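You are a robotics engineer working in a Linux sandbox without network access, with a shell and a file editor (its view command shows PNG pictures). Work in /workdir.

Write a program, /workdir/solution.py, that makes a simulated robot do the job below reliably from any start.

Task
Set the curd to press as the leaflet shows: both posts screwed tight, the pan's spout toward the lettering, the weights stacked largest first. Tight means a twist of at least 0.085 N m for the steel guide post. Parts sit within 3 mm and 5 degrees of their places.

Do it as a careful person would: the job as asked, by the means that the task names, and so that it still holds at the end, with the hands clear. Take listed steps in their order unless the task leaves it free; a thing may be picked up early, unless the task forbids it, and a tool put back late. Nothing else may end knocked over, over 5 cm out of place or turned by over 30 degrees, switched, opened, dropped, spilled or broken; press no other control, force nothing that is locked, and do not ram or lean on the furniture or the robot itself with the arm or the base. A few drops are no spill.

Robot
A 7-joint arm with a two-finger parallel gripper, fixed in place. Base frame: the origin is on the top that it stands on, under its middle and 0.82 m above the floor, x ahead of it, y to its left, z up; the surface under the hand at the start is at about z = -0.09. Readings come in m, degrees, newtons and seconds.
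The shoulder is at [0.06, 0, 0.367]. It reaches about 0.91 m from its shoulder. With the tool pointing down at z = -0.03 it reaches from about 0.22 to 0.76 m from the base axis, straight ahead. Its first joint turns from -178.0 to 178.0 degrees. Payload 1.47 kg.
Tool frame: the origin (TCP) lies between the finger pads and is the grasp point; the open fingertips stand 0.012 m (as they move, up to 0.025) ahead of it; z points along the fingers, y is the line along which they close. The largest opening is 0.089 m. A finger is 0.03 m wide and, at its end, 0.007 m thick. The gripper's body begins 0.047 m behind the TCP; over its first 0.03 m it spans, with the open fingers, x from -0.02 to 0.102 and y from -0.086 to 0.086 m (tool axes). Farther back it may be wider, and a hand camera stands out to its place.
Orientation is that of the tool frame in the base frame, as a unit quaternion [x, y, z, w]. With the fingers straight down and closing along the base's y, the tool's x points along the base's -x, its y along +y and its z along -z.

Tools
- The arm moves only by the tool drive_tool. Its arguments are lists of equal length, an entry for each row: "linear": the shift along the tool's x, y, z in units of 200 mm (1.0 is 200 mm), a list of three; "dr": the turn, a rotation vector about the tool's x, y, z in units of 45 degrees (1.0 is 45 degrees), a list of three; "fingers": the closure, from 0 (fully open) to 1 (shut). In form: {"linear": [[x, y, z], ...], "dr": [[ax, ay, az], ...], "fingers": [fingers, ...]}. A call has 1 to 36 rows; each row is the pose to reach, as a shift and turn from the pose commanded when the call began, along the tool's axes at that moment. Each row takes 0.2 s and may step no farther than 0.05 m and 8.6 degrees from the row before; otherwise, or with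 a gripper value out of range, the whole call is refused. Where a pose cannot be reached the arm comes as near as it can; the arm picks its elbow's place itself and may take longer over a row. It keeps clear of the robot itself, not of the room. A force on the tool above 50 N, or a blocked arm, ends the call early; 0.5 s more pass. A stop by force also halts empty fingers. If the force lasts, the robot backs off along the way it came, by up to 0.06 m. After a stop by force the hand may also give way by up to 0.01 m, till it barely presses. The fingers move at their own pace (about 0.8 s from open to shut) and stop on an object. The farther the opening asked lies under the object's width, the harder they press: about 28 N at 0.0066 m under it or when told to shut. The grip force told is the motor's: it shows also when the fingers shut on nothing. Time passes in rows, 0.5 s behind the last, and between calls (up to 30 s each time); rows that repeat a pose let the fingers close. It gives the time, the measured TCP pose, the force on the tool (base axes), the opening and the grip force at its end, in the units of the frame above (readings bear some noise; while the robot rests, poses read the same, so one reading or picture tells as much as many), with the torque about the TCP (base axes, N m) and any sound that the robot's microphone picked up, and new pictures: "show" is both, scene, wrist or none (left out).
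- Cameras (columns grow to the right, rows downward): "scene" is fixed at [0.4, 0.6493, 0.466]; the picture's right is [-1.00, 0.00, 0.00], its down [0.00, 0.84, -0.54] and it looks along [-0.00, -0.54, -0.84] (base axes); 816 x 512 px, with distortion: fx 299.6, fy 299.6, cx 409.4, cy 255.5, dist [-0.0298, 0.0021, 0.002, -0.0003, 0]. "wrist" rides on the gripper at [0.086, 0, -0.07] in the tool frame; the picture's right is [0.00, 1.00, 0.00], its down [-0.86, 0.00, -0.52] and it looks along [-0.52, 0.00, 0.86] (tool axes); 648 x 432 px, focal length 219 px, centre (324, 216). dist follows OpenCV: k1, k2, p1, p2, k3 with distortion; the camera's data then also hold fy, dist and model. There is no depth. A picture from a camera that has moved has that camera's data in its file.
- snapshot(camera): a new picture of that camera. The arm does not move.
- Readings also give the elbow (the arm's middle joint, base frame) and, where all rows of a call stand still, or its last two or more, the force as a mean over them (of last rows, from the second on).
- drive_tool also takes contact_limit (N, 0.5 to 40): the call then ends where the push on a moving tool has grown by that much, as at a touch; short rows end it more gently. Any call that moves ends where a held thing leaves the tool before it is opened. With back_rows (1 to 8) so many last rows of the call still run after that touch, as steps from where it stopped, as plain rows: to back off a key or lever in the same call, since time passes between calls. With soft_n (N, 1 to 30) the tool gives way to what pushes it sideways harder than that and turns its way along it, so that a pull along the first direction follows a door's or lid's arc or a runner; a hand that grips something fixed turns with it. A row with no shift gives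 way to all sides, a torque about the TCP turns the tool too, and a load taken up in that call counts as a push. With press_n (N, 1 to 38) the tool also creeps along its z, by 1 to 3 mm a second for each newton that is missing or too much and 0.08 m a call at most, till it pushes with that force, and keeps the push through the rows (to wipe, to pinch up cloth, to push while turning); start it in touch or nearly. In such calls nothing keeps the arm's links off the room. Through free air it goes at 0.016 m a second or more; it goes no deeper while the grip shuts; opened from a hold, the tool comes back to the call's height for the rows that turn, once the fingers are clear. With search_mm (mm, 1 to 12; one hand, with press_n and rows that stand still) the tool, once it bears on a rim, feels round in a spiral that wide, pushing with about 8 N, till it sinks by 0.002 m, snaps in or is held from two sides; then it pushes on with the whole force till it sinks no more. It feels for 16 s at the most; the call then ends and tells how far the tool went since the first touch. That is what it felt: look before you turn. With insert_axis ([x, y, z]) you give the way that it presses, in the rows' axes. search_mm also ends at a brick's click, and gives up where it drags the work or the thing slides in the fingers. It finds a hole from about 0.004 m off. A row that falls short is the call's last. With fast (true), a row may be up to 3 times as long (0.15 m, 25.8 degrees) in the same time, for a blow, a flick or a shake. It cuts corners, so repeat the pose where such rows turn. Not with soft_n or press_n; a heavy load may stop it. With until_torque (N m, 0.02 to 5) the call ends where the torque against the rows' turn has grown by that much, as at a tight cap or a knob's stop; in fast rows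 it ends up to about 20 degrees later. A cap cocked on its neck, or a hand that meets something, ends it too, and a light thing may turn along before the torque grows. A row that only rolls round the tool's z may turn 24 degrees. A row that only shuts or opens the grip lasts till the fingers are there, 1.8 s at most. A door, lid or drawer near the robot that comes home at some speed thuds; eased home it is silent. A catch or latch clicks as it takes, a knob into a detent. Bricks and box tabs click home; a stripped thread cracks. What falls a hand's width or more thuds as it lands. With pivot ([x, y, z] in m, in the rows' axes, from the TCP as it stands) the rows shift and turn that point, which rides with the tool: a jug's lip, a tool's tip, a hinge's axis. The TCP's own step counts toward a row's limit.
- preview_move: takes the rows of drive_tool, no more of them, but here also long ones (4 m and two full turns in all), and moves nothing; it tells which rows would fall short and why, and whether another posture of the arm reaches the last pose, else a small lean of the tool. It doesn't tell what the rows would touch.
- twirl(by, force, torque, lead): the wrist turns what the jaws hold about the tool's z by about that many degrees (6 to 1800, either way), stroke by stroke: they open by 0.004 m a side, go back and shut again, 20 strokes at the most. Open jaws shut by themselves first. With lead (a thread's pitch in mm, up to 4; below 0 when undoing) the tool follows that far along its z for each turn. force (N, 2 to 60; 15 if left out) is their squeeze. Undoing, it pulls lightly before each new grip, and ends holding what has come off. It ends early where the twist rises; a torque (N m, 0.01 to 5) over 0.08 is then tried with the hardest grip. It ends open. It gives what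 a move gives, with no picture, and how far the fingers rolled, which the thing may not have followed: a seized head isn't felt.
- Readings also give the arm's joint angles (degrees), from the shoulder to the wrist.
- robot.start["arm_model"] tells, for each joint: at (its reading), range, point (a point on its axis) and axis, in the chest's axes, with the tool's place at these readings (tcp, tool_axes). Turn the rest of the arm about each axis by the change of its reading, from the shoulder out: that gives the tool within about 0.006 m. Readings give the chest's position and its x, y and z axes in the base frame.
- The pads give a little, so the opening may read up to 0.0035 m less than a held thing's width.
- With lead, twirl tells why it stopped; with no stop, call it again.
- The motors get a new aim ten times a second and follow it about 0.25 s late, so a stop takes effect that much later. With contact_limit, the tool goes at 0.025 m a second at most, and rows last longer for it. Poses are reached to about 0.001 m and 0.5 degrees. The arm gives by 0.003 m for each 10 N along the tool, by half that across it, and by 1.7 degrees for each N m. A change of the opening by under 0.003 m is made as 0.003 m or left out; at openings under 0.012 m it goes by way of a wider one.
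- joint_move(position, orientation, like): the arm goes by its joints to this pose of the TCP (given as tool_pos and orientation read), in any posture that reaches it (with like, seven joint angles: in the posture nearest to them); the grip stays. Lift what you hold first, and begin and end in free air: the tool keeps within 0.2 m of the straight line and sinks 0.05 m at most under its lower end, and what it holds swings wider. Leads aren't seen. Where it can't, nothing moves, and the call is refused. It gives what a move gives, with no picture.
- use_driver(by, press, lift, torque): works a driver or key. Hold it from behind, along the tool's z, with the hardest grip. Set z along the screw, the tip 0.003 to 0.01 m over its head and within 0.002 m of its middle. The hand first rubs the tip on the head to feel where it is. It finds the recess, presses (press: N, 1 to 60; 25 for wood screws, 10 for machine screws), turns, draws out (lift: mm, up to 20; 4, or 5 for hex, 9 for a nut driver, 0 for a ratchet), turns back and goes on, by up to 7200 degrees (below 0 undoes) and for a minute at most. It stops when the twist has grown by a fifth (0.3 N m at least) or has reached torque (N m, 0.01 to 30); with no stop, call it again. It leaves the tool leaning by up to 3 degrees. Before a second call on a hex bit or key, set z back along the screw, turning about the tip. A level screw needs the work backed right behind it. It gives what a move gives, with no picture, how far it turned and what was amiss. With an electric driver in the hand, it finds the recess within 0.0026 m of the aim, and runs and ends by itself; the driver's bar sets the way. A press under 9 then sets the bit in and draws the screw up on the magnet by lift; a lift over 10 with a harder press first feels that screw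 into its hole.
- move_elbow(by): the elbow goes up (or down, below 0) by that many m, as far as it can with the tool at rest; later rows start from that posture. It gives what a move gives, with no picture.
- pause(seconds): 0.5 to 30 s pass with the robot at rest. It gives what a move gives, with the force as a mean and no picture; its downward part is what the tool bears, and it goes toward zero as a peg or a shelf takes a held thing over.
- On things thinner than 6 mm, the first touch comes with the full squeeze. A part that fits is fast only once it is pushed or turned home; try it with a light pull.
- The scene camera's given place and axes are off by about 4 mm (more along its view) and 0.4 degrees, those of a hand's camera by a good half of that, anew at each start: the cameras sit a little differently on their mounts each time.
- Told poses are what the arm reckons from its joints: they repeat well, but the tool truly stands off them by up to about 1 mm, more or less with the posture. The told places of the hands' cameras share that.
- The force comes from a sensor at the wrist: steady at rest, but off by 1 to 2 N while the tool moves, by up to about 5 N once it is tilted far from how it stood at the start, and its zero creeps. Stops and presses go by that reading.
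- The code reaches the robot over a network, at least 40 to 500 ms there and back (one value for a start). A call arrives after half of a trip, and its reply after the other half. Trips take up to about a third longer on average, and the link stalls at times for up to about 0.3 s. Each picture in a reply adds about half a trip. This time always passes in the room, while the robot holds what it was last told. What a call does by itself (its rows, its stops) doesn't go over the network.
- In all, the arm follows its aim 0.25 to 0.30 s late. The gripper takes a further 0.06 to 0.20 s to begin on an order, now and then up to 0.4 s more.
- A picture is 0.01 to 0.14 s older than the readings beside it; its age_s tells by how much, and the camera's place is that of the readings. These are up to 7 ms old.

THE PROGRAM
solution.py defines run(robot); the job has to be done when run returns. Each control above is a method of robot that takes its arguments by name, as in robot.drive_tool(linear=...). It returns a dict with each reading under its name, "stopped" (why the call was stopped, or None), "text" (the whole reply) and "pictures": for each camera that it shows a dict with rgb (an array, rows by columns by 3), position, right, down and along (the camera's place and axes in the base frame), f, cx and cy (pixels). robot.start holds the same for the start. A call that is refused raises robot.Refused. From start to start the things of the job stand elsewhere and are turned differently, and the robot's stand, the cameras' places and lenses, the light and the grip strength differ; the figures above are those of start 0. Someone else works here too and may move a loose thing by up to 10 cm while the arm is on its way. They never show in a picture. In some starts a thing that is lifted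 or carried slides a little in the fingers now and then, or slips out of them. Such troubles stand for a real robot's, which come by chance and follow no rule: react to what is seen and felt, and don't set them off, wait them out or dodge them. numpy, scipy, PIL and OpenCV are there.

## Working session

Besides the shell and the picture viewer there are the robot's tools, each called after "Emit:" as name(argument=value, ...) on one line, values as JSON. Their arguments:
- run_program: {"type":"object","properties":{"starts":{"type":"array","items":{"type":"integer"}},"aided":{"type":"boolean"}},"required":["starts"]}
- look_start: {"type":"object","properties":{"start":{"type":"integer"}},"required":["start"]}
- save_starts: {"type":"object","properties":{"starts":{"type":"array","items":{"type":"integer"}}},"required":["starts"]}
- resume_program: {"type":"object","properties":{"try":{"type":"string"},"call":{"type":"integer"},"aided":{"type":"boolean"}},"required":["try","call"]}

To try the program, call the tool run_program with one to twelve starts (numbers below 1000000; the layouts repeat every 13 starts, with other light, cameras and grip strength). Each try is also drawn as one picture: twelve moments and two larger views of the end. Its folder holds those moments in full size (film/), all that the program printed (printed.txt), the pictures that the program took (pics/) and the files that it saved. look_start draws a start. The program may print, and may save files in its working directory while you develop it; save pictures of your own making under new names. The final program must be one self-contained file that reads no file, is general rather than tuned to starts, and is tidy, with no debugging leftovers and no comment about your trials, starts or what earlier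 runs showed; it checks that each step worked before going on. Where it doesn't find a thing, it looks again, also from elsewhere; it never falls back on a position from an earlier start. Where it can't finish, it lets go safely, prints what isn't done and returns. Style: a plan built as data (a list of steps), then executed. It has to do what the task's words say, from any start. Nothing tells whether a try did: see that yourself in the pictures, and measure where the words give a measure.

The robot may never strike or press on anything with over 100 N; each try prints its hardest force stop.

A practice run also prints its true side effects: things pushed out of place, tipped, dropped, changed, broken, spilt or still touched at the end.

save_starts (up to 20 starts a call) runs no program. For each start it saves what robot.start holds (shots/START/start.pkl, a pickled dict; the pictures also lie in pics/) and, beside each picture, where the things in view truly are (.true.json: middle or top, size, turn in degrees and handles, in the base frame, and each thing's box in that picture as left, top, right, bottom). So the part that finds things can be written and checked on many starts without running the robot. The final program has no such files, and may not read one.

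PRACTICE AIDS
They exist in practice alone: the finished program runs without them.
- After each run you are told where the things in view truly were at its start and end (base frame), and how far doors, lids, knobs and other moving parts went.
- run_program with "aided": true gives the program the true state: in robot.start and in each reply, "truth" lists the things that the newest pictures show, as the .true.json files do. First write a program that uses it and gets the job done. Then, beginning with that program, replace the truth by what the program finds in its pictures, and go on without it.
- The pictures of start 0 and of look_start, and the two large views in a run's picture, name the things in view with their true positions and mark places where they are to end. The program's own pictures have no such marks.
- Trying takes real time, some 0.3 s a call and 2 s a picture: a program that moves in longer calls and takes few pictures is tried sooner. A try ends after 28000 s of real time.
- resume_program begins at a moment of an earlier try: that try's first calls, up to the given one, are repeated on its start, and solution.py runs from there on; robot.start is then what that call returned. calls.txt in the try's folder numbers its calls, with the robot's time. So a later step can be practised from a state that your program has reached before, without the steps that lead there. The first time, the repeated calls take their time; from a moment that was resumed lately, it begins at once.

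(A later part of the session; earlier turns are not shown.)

```bash
cd /workdir && cat src/30_arm.py src/40_vision.py
```

```text
# ---------------------------------------------------------------- the robot's body

OPEN = 0.0889
CAMERA, SIGHT = np.array([0.086, 0.0, -0.07]), np.array([-0.516, 0.0, 0.857])
STAND = [block((-140, 140), (-220, 220), (0, 100)), rod(65, (100, 400), x=60)]


def fingertip(width):
    """How far the fingertips stand ahead of the TCP at this opening."""
    return np.sqrt(0.055 ** 2 - (width / 2 - 0.009) ** 2) - 0.030


def finger_solids(width):
    gap, tip = width / 2 / MM, fingertip(width) / MM
    return [solid for side in (-1, 1) for solid in (
        block((-15, 15), (side * gap, side * (gap + 8)), (tip - 22, tip)),
        block((-16, 16), (side * gap, side * (gap + 16)), (tip - 42, tip - 22)),
        block((-17, 17), (side * (gap + 4), side * (gap + 34)), (tip - 58, tip - 42)),
        block((-19, 19), (side * 20, side * max(gap + 42, 66)), (-95, tip - 58)))]


HAND_BODY = [block((-21, 21), (-50, 50), (-70, -47)), block((-30, 30), (-50, 50), (-100, -70)),
             block((-38, 38), (-50, 50), (-170, -100)), block((72, 110), (-16, 16), (-100, -58)),
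             block((35, 75), (-8, 8), (-135, -90)), block((-62, -30), (-20, 20), (-130, -88))]


class Arm:
    """Kinematics of the arm, with the elbow kept on top."""

    def __init__(self, start):
        model = start["arm_model"]
        chest = Pose(np.array(start["chest position"]), np.array(start["chest axes"]).T)
        self.zero, self.range = np.radians(model["at"]), np.radians(model["range"])
        self.points = chest.place(model["point"])
        self.axes = unit(np.array(model["axis"])) @ chest.R.T
        tool_axes = Rotation.from_matrix(np.array(model["tool_axes"]).T).as_matrix()
        self.tool = chest @ Pose(np.array(model["tcp"]), tool_axes)
        self.shoulder = self.points[0]

    def polar(self, p):
        """Bearing and distance of a place, seen from above the shoulder."""
        x, y = (p - self.shoulder)[:2]
        return np.arctan2(y, x), np.hypot(x, y)

    def at_polar(self, bearing, distance, z):
        return np.r_[self.shoulder[:2], z] + distance * heading(bearing)

    def forward(self, q):
        R, t = np.eye(3), np.zeros(3)
        points, axes = np.empty((7, 3)), np.empty((7, 3))
        for i in range(7):
            points[i], axes[i] = R @ self.points[i] + t, R @ self.axes[i]
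            R = R @ turn(self.axes[i] * (q[i] - self.zero[i]))
            t = points[i] - R @ self.points[i]
        return Pose(t, R) @ self.tool, points, axes

    def posture(self, pose):
        """Joint angles for a tool pose, with arm and forearm rolled least; None where it is out of easy reach."""
        bearing, distance = self.polar(pose.p)
        q = np.array([bearing, 2.2 * distance - 0.4, 0, 3.5 - 3.2 * distance, 0, 0.6, 0])
        q[6] = wrap(self.forward(q)[0].yaw - pose.yaw)
        rolls, ease = np.array([0, 0, 1, 0, 1, 0, 0]), np.array([10, 10, 1, 10, 1, 10, 10])
        for _ in range(30):
            tool, points, axes = self.forward(q)
            error = np.r_[pose.p - tool.p, 0.3 * cv2.Rodrigues(pose.R @ tool.R.T)[0].ravel()]
            J = np.vstack([np.cross(axes, tool.p - points).T, 0.3 * axes.T])
            back = -0.7 * rolls * q
            step = back + ease * (J.T @ np.linalg.solve((J * ease) @ J.T + 1e-5 * np.eye(6), error - J @ back))
            if np.linalg.norm(error) < 0.3 * MM and np.abs(step).max() < DEG:
                q[6] = wrap(q[6])
                inside = np.all(np.abs(q - self.range.mean(1)) < np.ptp(self.range, axis=1) / 2 - 4 * DEG)
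                return q if inside and q[3] > 33 * DEG and np.abs(rolls * q).max() < 75 * DEG else None
            q += step * min(1, 0.4 / np.abs(step).max())
            q[3] = max(q[3], 28 * DEG)
        return None

    def links(self, q):
        """Centres and radii of balls that cover the upper arm, the forearm and the wrist."""
        tool, points, axes = self.forward(q)
        chain = [points[1], points[2], points[3], points[4] - 0.26 * axes[4], points[4],
                 points[6] - 0.09 * axes[6], points[6]]
        share = np.linspace(0, 1, 6)[:, None]
        balls = np.vstack([a + share * (b - a) for a, b in zip(chain, chain[1:])])
        return balls, np.repeat([0.06, 0.06, 0.055, 0.055, 0.052, 0.045], len(share))


# ---------------------------------------------------------------- seeing

def camera_axes(picture):
    return Rotation.from_matrix(np.array([picture["right"], picture["down"], picture["along"]]).T).as_matrix()


def tint(rgb):
    logs = np.log(rgb + 4)
    return np.stack([logs[..., 0] - logs[..., 1], logs[..., 2] - logs[..., 1], logs[..., 1]], -1)


def likeness(tints, colour):
    """From 1 for the same colour to 0 for quite another."""
    return 1 / (1 + ((tints - np.float32(colour)) ** 2) @ np.float32([0.11 ** -2, 0.14 ** -2, 0.55 ** -2]))


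class Grid:
    """The cells of a level square; columns run along x, rows along y."""

    def __init__(self, centre, half, cell):
        self.cell, self.size = cell, 2 * int(half / cell) + 1
        self.corner = centre[:2] - cell * (self.size // 2)

    def place(self, row, column, z):
        return np.r_[self.corner + self.cell * np.array([column, row]), z]

    def pixels(self, points):
        return (points[..., :2] - self.corner) / self.cell


def sample(image, pixels, how=cv2.INTER_LINEAR):
    if not len(pixels):
        return np.zeros(pixels.shape[:-1] + image.shape[2:], image.dtype)
    grid = pixels.reshape(len(pixels), -1, 2).astype(np.float32)
    return cv2.remap(image, grid, None, how).reshape(pixels.shape[:-1] + image.shape[2:])


class View:
    """A picture from the hand's camera, with the hand itself masked out."""

    def __init__(self, picture, tool, width, mount):
        self.image = cv2.GaussianBlur(picture["rgb"].astype(np.float32), (0, 0), 0.6)
        self.told = Pose(tool.p, camera_axes(picture))
        self.focal, self.centre = picture["f"], np.array([picture["cx"], picture["cy"]]) - 0.5
        self.tool, self.mount = tool, mount
        self.free = np.ones(self.image.shape[:2], np.uint8)
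        for solid in finger_solids(width) + HAND_BODY[:1]:
            self.paint(self.free, solid.at(tool), 1.5 * MM, 0)
        self.free[:3] = self.free[-3:] = self.free[:, :3] = self.free[:, -3:] = 0

    @property
    def camera(self):
        return self.told @ self.mount

    def project(self, points):
        local = self.camera.local(points)
        return self.focal * local[..., :2] / np.maximum(local[..., 2:], 0.005) + self.centre

    def paint(self, mask, solid, margin, value):
        outline = self.project(Solid(solid.pose, solid.half + margin, solid.round).skin(0.03))
        cv2.fillConvexPoly(mask, cv2.convexHull(outline.astype(np.int32)), value)

    def shows(self, points, solids=()):
        seen = sample(self.free, self.project(points), cv2.INTER_NEAREST) > 0
        for solid in solids:
            seen &= ~solid.hides(points, self.camera.p)
        return seen

    def flatten(self, image, grid, z):
        """The image laid on the grid at height z, and how well each cell is seen."""
        camera = self.camera
        plane = np.c_[np.eye(3, 2) * grid.cell, grid.place(0, 0, z) - camera.p]
        warp = np.array([[self.focal, 0, self.centre[0]], [0, self.focal, self.centre[1]], [0, 0, 1]]) @ camera.R.T @ plane
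        flat, free = (cv2.warpPerspective(layer, warp, (grid.size, grid.size), flags=how | cv2.WARP_INVERSE_MAP)
                      for layer, how in ((image, cv2.INTER_LINEAR), (self.free, cv2.INTER_NEAREST)))
        x, y = np.float32(plane[:2, 2:] + grid.cell * np.arange(grid.size))
        ahead = np.float32(camera.R[:, 2])
        free = cv2.erode(free, None) * (ahead[0] * x + ahead[1] * y[:, None] + ahead[2] * np.float32(plane[2, 2]) > 0)
        return flat, free * np.float32(0.1) / (x ** 2 + y[:, None] ** 2 + np.float32(plane[2, 2] ** 2))

    def edges_of(self, form, others=()):
        """The edges of a placed shape that this picture should show."""
        edges = form.contour(self.camera.p)
        return edges[self.shows(edges[:, :3], form.solids + list(others))]

    def crossings(self, edges):
        pixels = self.project(edges[:, :3])
        along = unit(self.project(edges[:, :3] + 0.1 * MM * edges[:, 3:]) - pixels + 1e-9)
        return pixels, along, along[:, ::-1] * (1, -1)

    def match(self, edges, reach):
        """For model edges: the pixel offset to the picture's edge, its strength and its gradient in space."""
        pixels, along, across = self.crossings(edges)
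        steps = np.arange(-reach - 1, reach + 1.01, 0.5)
        spots = pixels[:, None] + steps[:, None] * across[:, None]
        profile = sum(sample(self.image, spots + k * along[:, None]) for k in (-1, 0, 1)) / 3
        slope = np.linalg.norm(profile[:, 2:] - profile[:, :-2], axis=-1)
        before, peak, after = slope[:, :-2], slope[:, 1:-1], slope[:, 2:]
        merit = np.sqrt(peak) * ((peak >= before) & (peak > after)) / (1 + (steps[2:-2] / reach) ** 2)
        best = np.arange(len(edges)), merit.argmax(1)
        bend = np.minimum(before[best] - 2 * peak[best] + after[best], -1e-6)
        offset = steps[2:-2][best[1]] + 0.25 * np.clip((before[best] - after[best]) / bend, -1, 1)
        strength = np.where(merit[best] > 0, peak[best] ** 2 / (peak[best] ** 2 + 5.0 ** 2), 0)
        local = self.camera.local(edges[:, :3])
        gradient = np.c_[across, -(across * local[:, :2]).sum(1) / local[:, 2]] * self.focal / local[:, 2:]
        return offset, strength, gradient @ self.camera.R.T

    def support(self, edges):
        """For model edges: near 1 where the picture has such an edge, near 0 on average elsewhere."""
        pixels, along, across = self.crossings(edges)
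        over, beside = (((sample(self.image, pixels + 0.7 * way) - sample(self.image, pixels - 0.7 * way)) ** 2).sum(-1)
                        for way in (across, along))
        return (over - beside) / (over + beside + 8.0 ** 2)


def fit(views, form, pose, spread, reaches, others=(), mount=None):
    """Move a shape onto the pictures' edges.

    Spread tells how far it may be off, along and about its own axes. A mount that is given is corrected too.
    """
    stiffness = np.r_[np.asarray(spread), [4 * MM] * 3, [0.4 * DEG] * 3] ** -2.0
    size, moved = 12 if mount else 6, np.zeros(12)
    for reach in reaches:
        normal, pull = np.diag(stiffness), -stiffness * moved
        placed = form.at(pose)
        for view in views:
            edges, camera = view.edges_of(placed, others), view.camera
            if len(edges):
                offset, strength, gradient = view.match(edges, reach)
                weight = 0.2 * strength / (1 + (offset / (0.25 * reach + 0.15)) ** 2) ** 2
                J = np.hstack([gradient @ pose.R, np.cross(edges[:, :3] - pose.p, gradient) @ pose.R,
                               -gradient @ camera.R, -np.cross(edges[:, :3] - camera.p, gradient) @ camera.R])
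                normal += J.T @ (J * weight[:, None])
                pull += J.T @ (weight * offset)
        step = np.linalg.solve(normal[:size, :size], pull[:size])
        moved[:size] += step
        pose = pose @ Pose(step[:3], turn(step[3:6]))
        if mount:
            mount.p, mount.R = mount.place(step[6:9]), mount.R @ turn(step[9:])
    return pose


def agreement(views, form, table, others=()):
    """How well a placed shape explains the pictures: by its edges, and by its colour."""
    support, colour, weights = [[0.0] * 10], [[0.0]], [[1.0] * 10]
    for view in views:
        edges = view.edges_of(form, others)
        support.append(view.support(edges))
        weights.append(0.1 / ((edges[:, :3] - view.camera.p) ** 2).sum(1))
        spots = form.spots[view.shows(form.spots[:, :3], form.solids + list(others))]
        colour.append(likeness(tint(sample(view.image, view.project(spots[:, :3]))) - table, spots[:, 3:]))
    return np.average(np.concatenate(support), weights=np.concatenate(weights)), np.concatenate(colour).mean()


class Scan:
    """Edge directions and colours of level slices through the scene, averaged over some views."""

    def __init__(self, views, grid, level, table):
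        self.views, self.grid, self.level, self.table = views, grid, level, table
        self.images = [cv2.GaussianBlur(v.image, (0, 0), 0.4 * grid.cell * v.focal / (v.camera.p[2] - level))
                       for v in views]
        self.slices = {}

    def slice(self, height, colour=None):
        """The likeness to a colour or, without one, the doubled edge angle as two layers."""
        key = round(height / (2 * MM)), colour
        if key not in self.slices:
            total, weight = 0, np.float32(0.15)
            for view, image in zip(self.views, self.images):
                flat, seen = view.flatten(image, self.grid, self.level + height)
                if colour:
                    layers = likeness(tint(flat) - self.table, colour)[None]
                else:
                    gx, gy = (cv2.Sobel(flat, -1, *way, scale=0.25) for way in ((1, 0), (0, 1)))
                    layers = np.stack([gy * gy - gx * gx, -2 * gx * gy]) @ np.ones(3, np.float32)
                    layers /= np.hypot(*layers) + 12 ** 2
                total, weight = total + layers * seen, weight + seen
            self.slices[key] = total / weight
        return self.slices[key]

    def candidates(self, form, count):
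        """The likeliest poses of a shape that stands on the table."""
        grid, size = self.grid, self.grid.size
        edges = form.edges[np.abs(form.edges[:, 5]) < 0.1]
        edges = edges[::1 + len(edges) // 100]
        pad = int(max(form.radius, np.abs(form.spots[:, :2]).max() * 1.5) / grid.cell) + 2
        padded = {}

        def layers(row, colour=None):
            whole = self.slice(row[2], colour)
            if id(whole) not in padded:
                padded[id(whole)] = np.pad(whole, ((0, 0), (pad, pad), (pad, pad)))
            i, j = pad + np.round(row[1::-1] / grid.cell).astype(int)
            return padded[id(whole)][:, i:i + size, j:j + size]

        best, best_yaw = np.zeros((2, size, size), np.float32)
        for yaw in np.linspace(0, form.symmetry, 1 + int(form.symmetry * form.radius / (2 * grid.cell)), endpoint=False):
            turned = Shape([], edges, form.spots).at(upright(np.zeros(3), yaw))
            lines = np.zeros_like(best)
            for row in turned.edges:
                double = 2 * np.arctan2(row[4], row[3])
                for layer, share in zip(layers(row), (np.cos(double), np.sin(double))):
                    cv2.scaleAdd(layer, share / len(edges), lines, lines)
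            score = lines * sum(layers(row, tuple(row[3:]))[0] for row in turned.spots) ** 2
            best_yaw[score > best] = yaw
            best = np.maximum(best, score)
        peaks = np.argwhere((best == ndimage.maximum_filter(best, 9)) & (best > 0))
        peaks = peaks[np.argsort(-best[tuple(peaks.T)])[:count]]
        return [upright(grid.place(i, j, self.level), best_yaw[i, j]) for i, j in peaks]


def find_table(views, centre, top):
    """The height below top at which the views' wood grain agrees best, and the wood's colour."""
    grid = Grid(centre, 0.55, 4 * MM)
    grains, woods = [], []
    for view in views:
        tints = tint(view.image)
        wood = (likeness(tints, (0.165, -0.33, 5.2)) > 0.35) & (view.free > 0)
        grain = cv2.GaussianBlur(tints[..., 2], (0, 0), 1.2) - cv2.GaussianBlur(tints[..., 2], (0, 0), 4)
        grains.append(np.tanh(grain / 0.01) * ndimage.binary_erosion(wood, iterations=3))
        woods.append(tints[wood])

    def accord(z):
        flats = np.array([np.prod([flat, seen > 0], axis=0) for flat, seen in
                          (view.flatten(grain, grid, z) for view, grain in zip(views, grains))])
        return (flats.sum(0) ** 2).sum() / ((flats ** 2).sum() + 1)

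    rough = max(np.arange(top - 0.45, top, 6 * MM), key=accord)
    return max(rough + np.arange(-6, 7) * MM, key=accord), np.median(np.vstack(woods), axis=0)


class Relief:
    """Whatever else stands about: the low space through which no view sees the table or a known thing."""

    def __init__(self, views, grid, level, table, known):
        self.grid, self.level, self.step = grid, level, 0.01
        masks = []
        for view in views:
            bare = (likeness(tint(view.image) - table, WOOD) > 0.45).astype(np.uint8)
            for solid in known:
                view.paint(bare, solid, 5 * MM, 1)
            masks.append(cv2.morphologyEx(bare, cv2.MORPH_CLOSE, np.ones((5, 5))))
        filled = np.zeros((18, grid.size, grid.size), bool)
        for k in range(13):
            flats = [view.flatten(mask, grid, level + k * self.step) for view, mask in zip(views, masks)]
            through = sum(flat * seen for flat, seen in flats)
            filled[k] = through == 0
            if k == 0:
                self.ground = grid.cell * ndimage.distance_transform_edt(through > 0.7 * sum(seen for _, seen in flats))
            filled[k] &= filled[k - 1] if k else ndimage.binary_opening(filled[0])
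        inside, outside = (ndimage.distance_transform_edt(part, (self.step, grid.cell, grid.cell))
                           for part in (filled, ~filled))
        self.distances = outside - inside

    def distance(self, points):
        points = np.atleast_2d(points)
        layers = (points[:, 2] - self.level) / self.step
        near = ndimage.map_coordinates(self.distances, [layers, *self.grid.pixels(points).T[::-1]], order=1, mode="nearest")
        return near + self.step * np.maximum(layers - len(self.distances), 0)

    def room(self, points):
        """How far the table is sure to reach round these points."""
        return sample(self.ground.astype(np.float32), self.grid.pixels(points))


def lettering(view, base, side):
    """How much the middle of a long side of the base is marked, compared with its ends; None if it is not in view."""
    x, z = np.meshgrid(np.arange(-90, 90.0), np.arange(6, 14.0))
    points = base.place(np.stack([x, np.full_like(x, 65 * side), z], -1) * MM)
    seen = view.shows(points.reshape(-1, 3), [s.at(base) for s in BASE.solids]).reshape(x.shape).all(0)
    middle, ends = seen & (np.abs(x[0]) < 36), seen & (np.abs(x[0]) > 46)
    if middle.sum() < 50 or ends.sum() < 40:
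        return None
    shade = tint(sample(view.image, view.project(points)))[..., 2].mean(0)
    ripple = np.abs(shade - ndimage.gaussian_filter1d(shade, 4))
    return shade[middle].mean() - np.median(shade[ends]) + 4 * (np.median(ripple[middle]) - np.median(ripple[ends]))
```

```bash
cd /workdir && cat src/50_bench.py src/60_hand.py
```

```text
# ---------------------------------------------------------------- the things and where they are

def spread(level, up, lean, yaw):
    """How far a standing thing may be off, in millimetres and degrees."""
    return np.r_[np.array([level, level, up]) * MM, np.array([lean, lean, yaw]) * DEG]


@dataclass
class Grip:
    """How a part is taken. Lengths in millimetres, in the part's frame."""
    width: float
    height: float
    half: float
    opening: float = 0.0
    lowest: float = 3.0
    places: tuple = tuple((0, 0, yaw, 0.0) for yaw in range(0, 360, 15))

    @property
    def approach(self):
        return min(OPEN, (self.width + 21) * MM)

    def grasps(self, tilt):
        """Tool poses in the part's frame at this tilt, each with its cost."""
        ahead = min(self.half, (self.height - self.lowest - 15 * abs(np.sin(tilt))) / np.cos(tilt))
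        for x, y, yaw, cost in self.places if ahead > 0 else ():
            R = pointing_down(yaw * DEG, tilt)
            back = fingertip(self.width * MM) - ahead * MM
            yield Pose(np.array([x, y, self.height]) * MM - back * R[:, 2], R), cost


def pan_walls():
    """Places on the pan's walls, clear of its corners and its spout."""
    return tuple((*(turn(wall * DEG * UP) @ (along, 46.6, 0))[:2], wall + flip, abs(along) / 60)
                 for wall in (0, 90, 180, 270) for flip in (0, 180)
                 for along in ((-27, 27) if wall == 180 else (-26, -13, 0, 13, 26)))


@dataclass(eq=False)
class Thing:
    """Its pose is None till it is found. Its seat is its pose on the base, once it is set."""
    name: str
    shape: Shape
    grip: Grip = None
    cell: float = 2 * MM
    leeway: np.ndarray = field(default_factory=lambda: spread(10, 0.7, 0.1, 5))
    pose: Pose = None
    seat: Pose = None

    @property
    def form(self):
        return self.shape.at(self.pose)


def make_things():
    across_bar = tuple((0, 0, yaw, abs(np.cos(yaw * DEG))) for yaw in range(0, 360, 15))
    things = [Thing("base", BASE, cell=3 * MM), Thing("rack", RACK, cell=3 * MM), Thing("curd stand", COASTER),
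              Thing("first post", POST, Grip(16, 134, 17), leeway=spread(3, 1, 0.5, 1)),
              Thing("second post", POST, Grip(16, 134, 17), leeway=spread(3, 1, 0.5, 1)),
              Thing("pan", PAN, Grip(2.7, 15, 7, lowest=6.5, places=pan_walls()), cell=3 * MM),
              Thing("curd", CURD, Grip(51, 26, 14, opening=45, lowest=9), leeway=spread(10, 2, 4, 1)),
              Thing("hoop", HOOP, Grip(61, 57, 13)),
              Thing("follower", FOLLOWER, Grip(26, 43, 13)),
              Thing("bar", BAR, Grip(12, 80, 15, places=across_bar), cell=3 * MM),
              Thing("large weight", LARGE, Grip(58, 24, 4.5)),
              Thing("medium weight", MEDIUM, Grip(50, 15, 8)),
              Thing("small weight", SMALL, Grip(42, 14, 8))]
    things += [Thing(name, LEAFLET, cell=5 * MM) for name in ("leaflet", "other leaflet")]
    return {thing.name: thing for thing in things}


class Bench:
    """What is known of the table and the things on it."""

    def __init__(self, start):
        picture = start["pictures"]["wrist"]
        self.mount = Pose((np.array(picture["position"]) - start["tool_pos"]) @ camera_axes(picture))
        self.level, self.table, self.relief = start["tool_pos"][2] - 0.24, None, None
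        self.things = make_things()
        self.base = self.things["base"]

    def solids(self, *but):
        return [s.at(t.pose) for t in self.things.values() if t.pose and t not in but for s in t.shape.solids]

    def obstacles(self, *but):
        """The clutter first, which is only roughly known, then the table and the things."""
        table = Solid(Pose((self.level - 1) * UP), np.array([3.0, 3.0, 1.0]))
        return [self.relief or table, table] + self.solids(*but)

    def merit(self, thing, pose, views):
        """From 0 to 1: how well the views bear out that the thing is at pose."""
        edges, colour = agreement(views, thing.shape.at(pose), self.table, self.solids(thing))
        return edges * np.sqrt(colour)

    def taken(self, thing, pose):
        """Whether another thing is known to be there."""
        ours = [s.at(pose) for s in thing.shape.solids]
        return any(a.distance(b.pose.p) < 0 or b.distance(a.pose.p) < 0 for a in ours[:1] for b in self.solids(thing))

    def search(self, things, views, centre, half, least):
        """Look for things on the table about centre, the best supported first. Returns those not found."""
        scans, found = {}, []
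        for thing in things:
            if thing.cell not in scans:
                scans[thing.cell] = Scan(views, Grid(centre, half, thing.cell), self.level, self.table)
            known = [thing.pose] if thing.pose else []
            for pose in known + scans[thing.cell].candidates(thing.shape, 25 if thing.shape is LEAFLET else 4):
                pose = fit(views, thing.shape, pose, thing.leeway, (8, 6, 4, 3, 2, 2))
                if not self.taken(thing, pose) or pose.p[2] > self.level + 5 * MM:
                    found.append((self.merit(thing, pose, views), thing, pose))
        missing = list(things)
        for merit, thing, pose in sorted(found, key=lambda entry: -entry[0]):
            if thing in missing and merit > least and (len(things) == 1 or not self.taken(thing, pose)):
                thing.pose = pose
                missing.remove(thing)
        return missing

    def press(self):
        """The base with all that is set on it, as one shape."""
        return sum((t.shape.at(t.seat) for t in self.things.values() if t.seat), BASE)

    def follow_press(self, view, hidden_by):
        """The base's pose as this view has it, or None. The parts on it follow."""
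        shape = self.press()
        pose = fit([view], shape, self.base.pose, spread(3, 0.7, 0.1, 1), (6, 4, 3, 2, 2), hidden_by)
        if agreement([view], shape.at(pose), self.table, hidden_by)[0] < 0.4:
            return None
        self.move_base(upright(np.r_[pose.p[:2], self.level], pose.yaw))
        return pose

    def move_base(self, pose):
        self.base.pose = pose
        for thing in self.things.values():
            if thing.seat:
                thing.pose = pose @ thing.seat


# ---------------------------------------------------------------- moving

def plumb(a, b):
    """Whether one pose lies straight over the other, turned alike."""
    return np.hypot(*(a.p - b.p)[:2]) < 3 * MM and np.linalg.norm(turn_of(a.R.T @ b.R)) < 2 * DEG


class Hand:
    """Moves the tool clear of what the bench is known to hold, and takes pictures."""

    def __init__(self, robot, bench):
        self.robot, self.bench, self.arm = robot, bench, Arm(robot.start)
        self.reading = robot.start
        self.aim = self.pose
        self.asked = OPEN
        self.held, self.hold = None, None

    @property
    def pose(self):
        return Pose(np.array(self.reading["tool_pos"]), Rotation.from_quat(self.reading["orientation"]).as_matrix())

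    @property
    def width(self):
        return self.reading["width"]

    def call(self, control, aim=None, **arguments):
        """Run a control of the robot. Tells whether the tool stands at aim afterwards."""
        try:
            self.reading = getattr(self.robot, control)(**arguments)
        except self.robot.Refused as refusal:
            raise Trouble(f"{control} was refused: {refusal}") from None
        miss = (aim or self.pose).inverse() @ self.pose
        arrived = not self.reading["stopped"] and np.linalg.norm(miss.p) < 4 * MM \
            and np.linalg.norm(turn_of(miss.R)) < 2 * DEG
        self.aim = aim if aim and arrived else self.pose
        return arrived

    def rows(self, poses, **options):
        steps = [self.aim.inverse() @ pose for pose in poses]
        return self.call("drive_tool", poses[-1], linear=[(s.p / 0.2).tolist() for s in steps],
                         dr=[(turn_of(s.R) / (45 * DEG)).tolist() for s in steps],
                         fingers=[float(np.clip(1 - self.asked / OPEN, 0, 1))] * len(steps), show="none", **options)

    def slide(self, goal, step=15 * MM, **options):
        """A straight move. Tells whether it got there."""
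        shift, twist = goal.p - self.aim.p, turn_of(goal.R @ self.aim.R.T)
        count = int(min(35, max(np.linalg.norm(shift) / step, np.linalg.norm(twist) / (4 * DEG))) + 1)
        shares = (np.arange(count) + 1) / count
        return self.rows([Pose(self.aim.p + k * shift, turn(k * twist) @ self.aim.R) for k in shares], **options)

    def rise(self, by, **options):
        return self.slide(self.aim.shifted(by * UP), **options)

    def jaws(self, width):
        self.asked = float(np.clip(width, 0, OPEN))
        self.rows([self.aim] * 3)

    def look(self):
        picture = self.robot.snapshot(camera="wrist")["pictures"]["wrist"]
        return View(picture, self.pose, self.width, self.bench.mount)

    def skin(self, width, load=()):
        """Points over the hand and its load, in the tool's frame."""
        return np.vstack([s.skin(8 * MM) for s in finger_solids(width) + HAND_BODY + list(load)])

    def gaps(self, q, skin, obstacles):
        """The distance of hand and arm from each obstacle, and from the robot's stand."""
        points = self.arm.forward(q)[0].place(skin)
        balls, radii = self.arm.links(q)
        middle = (points.min(0) + points.max(0)) / 2
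        extent = np.linalg.norm(points - middle, axis=1).max()
        gaps = []
        for solid, first in [(s, 0) for s in obstacles] + [(s, -12) for s in STAND]:
            gap = (solid.distance(balls[first:]) - radii[first:]).min()
            near = solid.distance(middle) < extent + 0.03
            gaps.append(min(gap, solid.distance(points).min()) if near else gap)
        return np.array(gaps)

    def cost(self, pose, skin, obstacles, least=1 * MM):
        """How cramped a tool pose is; infinite where it is out of reach or too near a known thing."""
        q = self.arm.posture(pose)
        if q is None:
            return np.inf
        gaps = self.gaps(q, skin, obstacles)
        if gaps[1:].min() < least:
            return np.inf
        crowding = np.clip(1 - gaps / 0.025, 0, 2) ** 2
        return 4 * crowding[2:].sum() + crowding[0] + (q[6] / np.pi) ** 2 + q[2] ** 2 + q[4] ** 2

    def raised(self, pose, level):
        """A pose within reach over the given one, at this level; the pose itself if there is none."""
        bearing, distance = self.arm.polar(pose.p)
        for out, R in ((distance, pose.R), (np.clip(distance, 0.27, 0.66), pose.R),
                       (np.clip(distance, 0.27, 0.66), pointing_down(pose.yaw))):
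            via = Pose(self.arm.at_polar(bearing, out, level), R)
            if level > pose.p[2] + 2 * MM and self.arm.posture(via) is not None:
                return via
        return pose

    def route(self, goal, margin):
        """Poses to pass on the lowest way to goal that keeps the margin, or None."""
        start, end = (self.pose, np.radians(self.reading["joint angles"])), (goal, self.arm.posture(goal))
        if end[1] is None:
            return None
        skin = self.skin(self.width, self.held.shape.at(self.hold).solids if self.held else ())
        obstacles, marks = self.bench.obstacles(self.held), np.array([np.zeros(3), CAMERA])
        ends = [(pose.place(marks), self.gaps(q, skin, obstacles) - 3 * MM) for pose, q in (start, end)]

        def free(q):
            """Right over an end, the hand may come as near to things as it does there."""
            here = self.arm.forward(q)[0].place(marks)
            needed = [gaps + 0.3 * np.hypot(*(here - there).T[:2]).max() for there, gaps in ends]
            return np.all(self.gaps(q, skin, obstacles) > np.minimum(np.minimum(*needed), margin))

        def clear(first, second):
            (a, qa), (b, qb) = first, second
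            if plumb(a, b):
                way = [self.arm.posture(Pose(p, b.R)) for p in np.linspace(a.p, b.p, 2 + int(abs(a.p[2] - b.p[2]) / 0.03))]
                return all(q is not None and free(q) for q in way[1:])
            way = np.linspace(qa, qb, 2 + int(np.abs((qb - qa) * (1, 1, 1, 1, 0.5, 0.5, 0.4)).max() / (2 * DEG)))
            tcp = np.array([self.arm.forward(q)[0].p for q in way])
            return tcp[:, 2].min() > min(a.p[2], b.p[2]) - 0.04 and all(map(free, way[1:])) \
                and np.linalg.norm(tcp - np.linspace(a.p, b.p, len(tcp)), axis=1).max() < 0.17

        if clear(start, end):
            return [goal]
        for level in np.arange(min(self.pose.p[2], goal.p[2]) + 0.025, self.bench.level + 0.52, 0.025):
            up, over = [[(top, self.arm.posture(top))] if top is not pose else []
                        for pose in (start[0], goal) for top in [self.raised(pose, level)]]
            halfway = self.raised(self.arm.forward((([start] + up)[-1][1] + (over + [end])[0][1]) / 2)[0], level)
            for between in ([], [(halfway, self.arm.posture(halfway))]):
                stops = [start] + up + between + over + [end]
                if all(q is not None for _, q in stops) and all(map(clear, stops, stops[1:])):
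                    return [pose for pose, _ in stops[1:]]
        return None

    def swing(self, goal):
        """Go to goal by the joints, with the elbow on top."""
        return self.call("joint_move", goal, position=goal.p.tolist(),
                         orientation=Rotation.from_matrix(goal.R).as_quat().tolist(),
                         like=np.degrees(self.arm.posture(goal)).tolist())

    def travel(self, goal):
        stops = self.route(goal, 0.025) or self.route(goal, 0.008)
        if not stops:
            raise Trouble("there is no clear way")
        for stop in stops:
            guard = {"contact_limit": 8} if stop.p[2] < self.aim.p[2] else {}
            if not (self.slide(stop, **guard) if plumb(self.aim, stop) else self.swing(stop)):
                raise Trouble(f"the move ended early: {self.reading['stopped']}")
```

```bash
cd /workdir && cat src/70_job.py
```

```text
# ---------------------------------------------------------------- the job

TIGHT = 0.14
TILTS = np.array([0, 5, 10, 16, 22, 28, 36, 44]) * DEG
IN_HAND = np.array([1.5 * MM, 0.6 * MM, 0.7 * MM, 0.4 * DEG, 1.2 * DEG, 1.5 * DEG])


@dataclass
class Step:
    """A part and its place on the base, in millimetres.

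    It slides down by entry before it sits. It is centred on the part named as its guide, and the thread draws it
    down by thread.
    """
    part: str
    x: float
    z: float
    entry: float
    guide: str = None
    thread: float = 0.0


PLAN = [
    Step("first post", x=STUDS[0], z=27, entry=7, thread=5),
    Step("second post", x=STUDS[1], z=27, entry=7, thread=5),
    Step("pan", x=0, z=20.8, entry=4),
    Step("curd", x=0, z=30.8, entry=3),
    Step("hoop", x=0, z=24.8, entry=46, guide="curd"),
    Step("follower", x=0, z=70.8, entry=24, guide="hoop"),
    Step("bar", x=0, z=126.8, entry=60),
    Step("large weight", x=0, z=142, entry=85, guide="bar"),
    Step("medium weight", x=0, z=170, entry=57, guide="bar"),
    Step("small weight", x=0, z=193, entry=34, guide="bar"),
]


class Job:
    def __init__(self, robot):
        self.bench = Bench(robot.start)
        self.hand = Hand(robot, self.bench)
        self.arm, self.things, self.base = self.hand.arm, self.bench.things, self.bench.base

    # ------------------------------------------------------------ finding

    def views_from(self, poses):
        views = []
        for pose in poses:
            try:
                self.hand.travel(pose)
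                views.append(self.hand.look())
            except Trouble:
                continue
        return views

    def overview(self, bearing, turns):
        """Views of the near and the far part of the table, from above the leaflets."""
        return self.views_from(
            Pose(self.arm.at_polar(bearing + turn_ * DEG, distance, self.bench.level + 0.33),
                 pointing_down(bearing + turn_ * DEG, tilt * DEG))
            for k, turn_ in enumerate(turns) for distance, tilt in [(0.38, 5), (0.58, 28)][::1 if k % 2 else -1])

    def close_view(self, target, yaw, tilt):
        """A view of target from as near as there is room for, if any."""
        R, skin, obstacles = pointing_down(yaw, tilt), self.hand.skin(self.hand.width), self.bench.obstacles()
        poses = [Pose(target - R @ (CAMERA + distance * SIGHT), R) for distance in (0.19, 0.22, 0.25, 0.29, 0.34)]
        return self.views_from([p for p in poses if self.hand.cost(p, skin, obstacles, 0.02) < np.inf][:1])

    def find_base(self):
        hand, bench = self.hand, self.bench
        hand.rise(0.1)
        bearing, z, views = self.arm.polar(hand.pose.p)[0], hand.pose.p[2], []
        centre = self.arm.at_polar(bearing, 0.4, z)
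        for turns in ((0, -25, 25), (55, 85), (-55, -85)):
            views += self.views_from(Pose(self.arm.at_polar(bearing + a * DEG, 0.5, z), pointing_down(bearing + a * DEG, 20 * DEG))
                                     for a in turns)
            level, bench.table = find_table(views, centre, z - 0.25)
            scan = Scan(views, Grid(centre, 0.7, 4 * MM), level, bench.table)
            poses = [fit(views, BASE, pose, spread(10, 10, 0.1, 5), (6, 4, 3, 2, 2)) for pose in scan.candidates(BASE, 4)]
            merit, pose = max(((bench.merit(self.base, pose, views), pose) for pose in poses),
                              key=lambda entry: entry[0], default=(0, None))
            if merit > 0.45:
                self.base.pose, bench.level = pose, pose.p[2]
                return
        raise Trouble("the base was not found")

    def calibrate(self, views):
        """Correct the camera's mount and the table's height on the base."""
        pose = fit(views, BASE, self.base.pose, spread(10, 10, 0.05, 5), (8, 6, 4, 3, 3, 2, 2, 2),
                   self.bench.solids(self.base), self.bench.mount)
        self.base.pose, self.bench.level = upright(pose.p, pose.yaw), pose.p[2]

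    def find_things(self):
        bench, views = self.bench, []
        bearing, centre = self.arm.polar(self.base.pose.p)[0], self.base.pose.p
        posts = [t for t in self.things.values() if t.shape is POST]
        leaflets = [t for t in self.things.values() if t.shape is LEAFLET]
        missing = [t for t in self.things.values() if t not in posts + leaflets + [self.base]]
        for turns in ((-35, 0, 35), (70, 18, -18, -70)):
            views += self.overview(bearing, turns)
            self.calibrate(views)
            bench.search(leaflets, views, centre, 0.75, 0.36)
            missing = bench.search(missing, views, centre, 0.6, 0.42)
            if all(thing.shape is COASTER for thing in missing):
                break
        else:
            raise Trouble("not found: " + ", ".join(thing.name for thing in missing))
        self.stand_posts()
        known = bench.solids(*leaflets)
        bench.relief = Relief(views, Grid(centre, 0.7, 6 * MM), bench.level, bench.table, known)
        return views

    def stand_posts(self):
        for name, x in zip(("first post", "second post"), RACK_HOLES):
            self.things[name].pose = self.things["rack"].pose @ Pose(np.array([x, 0, 8]) * MM)

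    def study_base(self, views):
        """Measure the base from all round, and turn its frame so that the lettering faces its -y."""
        sides = {}
        for side in (-1, 1):
            outward = self.base.pose.yaw + side * np.pi / 2
            sides[side] = []
            for aside, tilt in ((-35, -15), (35, -15), (-50, 0), (50, 0), (0, 0), (-65, -15), (65, -15)):
                if len(sides[side]) < 2:
                    face = self.base.pose.place([0, side * 0.04, 0.02])
                    sides[side] += self.close_view(face, outward + aside * DEG, tilt * DEG)
        close = sides[-1] + sides[1] + self.close_view(self.base.pose.p, self.arm.polar(self.base.pose.p)[0], 25 * DEG)
        self.calibrate(close + views)
        marks = {side: [m for m in (lettering(v, self.base.pose, side) for v in sides[side]) if m is not None] for side in sides}
        marks = {side: np.mean(marks[side]) if marks[side] else 0.1 for side in sides}
        if abs(marks[1] - marks[-1]) < 0.04:
            raise Trouble("the lettering was not found")
        if marks[1] > marks[-1]:
            self.base.pose = upright(self.base.pose.p, self.base.pose.yaw + np.pi)

    def survey(self):
        self.find_base()
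        views = self.find_things()
        self.study_base(views)
        for thing in self.things.values():
            if thing.grip:
                thing.pose = fit(views, thing.shape, thing.pose, thing.leeway, (3, 2, 2), self.bench.solids(thing))

    def sight(self, thing, views):
        """Bring a loose thing's pose up to date. Tells whether the views show it."""
        if thing.shape is POST:
            pose = fit(views, POST, thing.pose, thing.leeway, (8, 6, 4, 3, 2, 2), self.bench.solids(thing))
            seen = self.bench.merit(thing, pose, views) > 0.35
            thing.pose = pose if seen else thing.pose
            return seen
        return not self.bench.search([thing], views, thing.pose.p, 0.17, 0.42)

    def find_again(self, thing):
        bearing, views = self.arm.polar(thing.pose.p)[0], []
        for turns, half in (((0,), 0.25), ((-30, 30), 0.7)):
            views += self.overview(bearing, turns)
            if not self.bench.search([thing], views, thing.pose.p, half, 0.42):
                return
        raise Trouble("it was not found again")

    # ------------------------------------------------------------ planning

    def places(self, step):
        """The poses in the base's frame at which the step's part may be let go."""
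        symmetry = self.things[step.part].shape.symmetry or 15 * DEG
        place = np.array([step.x, 0, step.z + step.thread]) * MM
        if step.guide:
            guide = self.things[step.guide].seat
            place[:2] = guide.place([0, 0, (step.z + step.entry) * MM - guide.p[2]])[:2] * (0.6 if step.guide == "curd" else 1)
        return [upright(place, yaw) for yaw in np.arange(0, 2 * np.pi - DEG, symmetry)]

    def best_goal(self, thing, grasp, goals, lift, costs):
        """The cheapest goal for a part held by this grasp, with its cost. Costs keeps those of tool poses."""
        best = np.inf, None
        for goal in goals:
            tool = goal @ grasp
            key = tuple(np.round(np.r_[tool.p, tool.R.ravel()], 3))
            if key not in costs:
                reachable = self.arm.posture(tool.shifted(lift * UP)) is not None
                skin, obstacles = self.hand.skin((thing.grip.width + 10) * MM), self.bench.obstacles(thing)
                costs[key] = self.hand.cost(tool, skin, obstacles) if reachable else np.inf
            if costs[key] < best[0]:
                best = costs[key], goal
        return best

    def best_grasp(self, thing, goals, lift):
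        """A tool pose in the part's frame that fits both where it is and at one of the goals, or None."""
        skin, obstacles = self.hand.skin(thing.grip.approach), self.bench.obstacles()
        best, costs = (np.inf, None), {}
        for tilt in TILTS:
            if tilt / (5 * DEG) < best[0]:
                for grasp, cost in (entry for way in {tilt, -tilt} for entry in thing.grip.grasps(way)):
                    tool = thing.pose @ grasp
                    cost += tilt / (5 * DEG) + self.hand.cost(tool, skin, obstacles)
                    if cost < best[0] and self.arm.posture(tool.shifted(0.05 * UP)) is not None:
                        cost += self.best_goal(thing, grasp, goals, lift, costs)[0]
                        best = min(best, (cost, grasp), key=lambda entry: entry[0])
        return best[1]

    def free_places(self, thing):
        """Poses for a part on bare table, well within reach and near where it is."""
        middle = np.array([self.arm.at_polar(bearing, distance, self.bench.level) for distance in np.arange(0.27, 0.71, 0.01)
                           for bearing in self.arm.polar(self.base.pose.p)[0] + np.arange(-80, 81, 1.5) * DEG])
        room = np.min([self.bench.relief.room(middle)] + [s.distance(middle) for s in self.bench.solids(thing) + STAND], axis=0)
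        room -= thing.shape.radius
        merit = np.minimum(room, 0.04) - 0.05 * np.linalg.norm(middle - thing.pose.p, axis=1)
        if room[merit.argmax()] < 0:
            raise Trouble("there is no free place on the table")
        return [upright(middle[merit.argmax()], yaw * DEG) for yaw in range(0, 360, 15)]

    # ------------------------------------------------------------ handling

    def take(self, thing, goals, lift):
        """Pick a part up. Tells whether its grasp fits a goal; if not, it fits a free place on the table."""
        hand = self.hand
        for _ in range(5):
            planned = thing.pose
            direct = self.best_grasp(thing, goals, lift)
            grasp = direct or self.best_grasp(thing, self.free_places(thing), 0.03)
            if not grasp:
                raise Trouble("there is no way to grasp it")
            hand.jaws(thing.grip.approach)
            hand.travel(hand.raised(planned @ grasp, (planned @ grasp).p[2] + 0.09))
            views = [hand.look()]
            for above in (0.04, 0):
                if not self.sight(thing, views):
                    self.find_again(thing)
                    break
                if np.linalg.norm(thing.pose.p - planned.p) > 0.012:
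                    break
                if not thing.shape.symmetry:
                    thing.pose = thing.pose @ upright(np.zeros(3), (thing.pose.inverse() @ planned).yaw)
                elif abs(wrap(thing.pose.yaw - planned.yaw)) > 10 * DEG:
                    thing.pose = thing.pose @ upright(np.zeros(3), np.pi * (thing.shape.symmetry < 4))
                    if abs(wrap(thing.pose.yaw - planned.yaw)) > 10 * DEG:
                        break
                if not hand.slide((thing.pose @ grasp).shifted(above * UP), step=4 * MM, contact_limit=5):
                    hand.rise(0.05)
                    break
                views = [hand.look()] if above else []
            else:
                self.grip(thing)
                return bool(direct)
        raise Trouble("the fingers did not get round it")

    def grip(self, thing):
        hand = self.hand
        hand.jaws(thing.grip.opening * MM)
        hand.held, hand.hold = thing, hand.pose.inverse() @ thing.pose
        if not thing.grip.places[0][1]:
            hand.hold.p[1] -= hand.hold.place([0, 0, thing.grip.height * MM])[1]
        self.feel()
        hand.rise(0.045, step=6 * MM)
        self.regard()

    def feel(self):
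        """Make sure by the fingers that the part is in them."""
        hand, grip = self.hand, self.hand.held.grip
        if abs(hand.width - (grip.opening or grip.width) * MM) > (2 if grip.width < 4 else 4) * MM or hand.reading["grasp_force"] < 1:
            hand.held.pose, hand.held = hand.pose @ hand.hold, None
            raise Trouble("it is not in the fingers")

    def regard(self):
        """Measure how the part sits in the fingers. Returns the view."""
        hand = self.hand
        self.feel()
        view, form = hand.look(), hand.held.shape.at(hand.hold)

        def tried(start, leeway):
            pose = fit([view], form, view.tool @ start, leeway, (6, 4, 3, 2, 2))
            return agreement([view], form.at(pose), self.bench.table)[0], pose

        best = tried(Pose(np.zeros(3)), IN_HAND)
        if best[0] < 0.6:
            slid = max((tried(Pose(np.array([x, 0, z]) * MM, turn([0, a * DEG, 0])), 3 * IN_HAND)
                        for x in (-4, 0, 4) for z in (0, 4, 8) for a in (-5, 0, 5)), key=lambda entry: entry[0])
            best = slid if slid[0] > best[0] + 0.1 else best
        if best[0] < 0.3:
            raise Trouble("it is not seen in the fingers")
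        hand.hold = view.tool.inverse() @ best[1] @ hand.hold
        return view

    def lower(self, z):
        """Lower the part till it bears, its foot at about height z. Tells whether it got there."""
        hand = self.hand

        def above():
            return (hand.pose @ hand.hold).p[2] - z

        entered = above() - 0.009
        for _ in range(5):
            before = above()
            for level, step in ((max(entered, 0.004), 1.2 * MM), (0.004, 4 * MM), (-0.003, 0.7 * MM)):
                if above() > level + MM and not hand.rise(level - above(), step=step, contact_limit=3):
                    break
            self.feel()
            if above() < 2 * MM or above() > before - MM:
                break
        return above() < 2 * MM

    def release(self):
        hand, thing = self.hand, self.hand.held
        thing.pose, hand.held = hand.pose @ hand.hold, None
        hand.jaws((thing.grip.width + 12) * MM)

    def put_down(self):
        """Set the part on a free place of the table."""
        hand = self.hand
        _, goal = self.best_goal(hand.held, hand.hold.inverse(), self.free_places(hand.held), 0.03, {})
        if not goal:
            raise Trouble("it cannot be put down")
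        hand.travel((goal @ hand.hold.inverse()).shifted(0.02 * UP))
        self.regard()
        hand.slide((goal @ hand.hold.inverse()).shifted(0.006 * UP), step=4 * MM, contact_limit=3)
        self.lower(goal.p[2])
        self.release()
        hand.rise(0.05)

    def insert(self, step):
        """Bring the part over its place by eye, then lower it by feel."""
        hand, thing, entry = self.hand, self.hand.held, step.entry * MM
        _, goal = self.best_goal(thing, hand.hold.inverse(), [self.base.pose @ p for p in self.places(step)], entry + 0.02, {})
        if not goal:
            raise Trouble("it cannot be set as it is held")
        place, press = self.base.pose.inverse() @ goal, self.base.pose
        hand.travel((goal @ hand.hold.inverse()).shifted((entry + 0.02) * UP))
        for x, y in ((0, 0), (0, 0), (1.2, 0), (-0.6, 1), (-0.6, -1)):
            for _ in range(3):
                view = self.regard()
                press = self.bench.follow_press(view, thing.shape.at(view.tool @ hand.hold).solids)
                if not press:
                    raise Trouble("the press is not seen")
                over = (press @ place @ hand.hold.inverse()).shifted(np.array([x * MM, y * MM, entry + 0.004]))
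                settled = np.linalg.norm(over.p - hand.pose.p) < 3 * MM
                hand.slide(over, step=4 * MM, contact_limit=5)
                if settled:
                    break
            if self.lower((press @ place).p[2]):
                return
            hand.slide(Pose(np.r_[hand.aim.p[:2], over.p[2] + 0.004], hand.aim.R), step=5 * MM)
        raise Trouble("it did not go into its place")

    def screw(self, post):
        """Turn a post that stands on its stud till it is tight."""
        hand, rolled = self.hand, 0
        top = post.pose.place([0, 0, 0.16])
        if not hand.slide(Pose(top - 0.018 * UP, pointing_down(hand.pose.yaw)), step=3 * MM, contact_limit=8):
            raise Trouble("the fingers did not get round it")
        for _ in range(5):
            hand.call("twirl", by=1800, force=15, torque=TIGHT, lead=1.25)
            hand.asked = hand.width
            rolled += hand.reading["fingers rolled"]
            if hand.reading["stopped"]:
                return
        raise Trouble("it does not tighten")

    def check(self, step):
        """Measure where the part has come to sit."""
        hand, thing = self.hand, self.things[step.part]
        top = thing.pose.p[2] + thing.shape.edges[:, 2].max()
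        hand.rise(max(top + 0.05 - hand.pose.p[2], 0.04))
        view = hand.look()
        press = self.bench.follow_press(view, thing.form.solids)
        if not press:
            raise Trouble("the press is not seen")
        others = self.bench.solids(thing)
        thing.pose = fit([view], thing.shape, thing.pose, spread(2, 1, 0.5, 2), (6, 4, 3, 2, 2), others)
        seat = press.inverse() @ thing.pose
        off = seat.p / MM - (step.x, 0, step.z)
        twist = abs(wrap(seat.yaw * 2 * np.pi / thing.shape.symmetry)) * thing.shape.symmetry / (2 * np.pi) if thing.shape.symmetry else 0
        print(step.part, "off", off, "twist", twist / DEG, "lean", seat.lean / DEG, agreement([view], thing.form, self.bench.table, others))
        if np.hypot(*off[:2]) > 2.5 or max(twist, seat.lean) > 3.5 * DEG:
            raise Trouble("it does not sit right")
        thing.seat = seat

    def perform(self, step):
        hand, thing = self.hand, self.things[step.part]
        for attempt in range(5):
            try:
                while not hand.held:
                    goals = [self.base.pose @ place for place in self.places(step)]
                    if not self.take(thing, goals, step.entry * MM + 0.02):
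                        self.put_down()
                self.insert(step)
                self.release()
                if step.thread:
                    self.screw(thing)
                    thing.pose = thing.pose.shifted(-step.thread * MM * UP)
                self.check(step)
                return
            except Trouble as trouble:
                print(f"{step.part}: {trouble}")
                hand.rise(0.02)
        raise Trouble(f"the {step.part} could not be set")


def run(robot):
    job, left = Job(robot), list(PLAN)
    try:
        job.survey()
        while left:
            job.perform(left[0])
            del left[0]
    except Trouble as trouble:
        print(f"Stopped: {trouble}. Not done: " + ", ".join(step.part for step in left))
    job.hand.rise(0.05)
```

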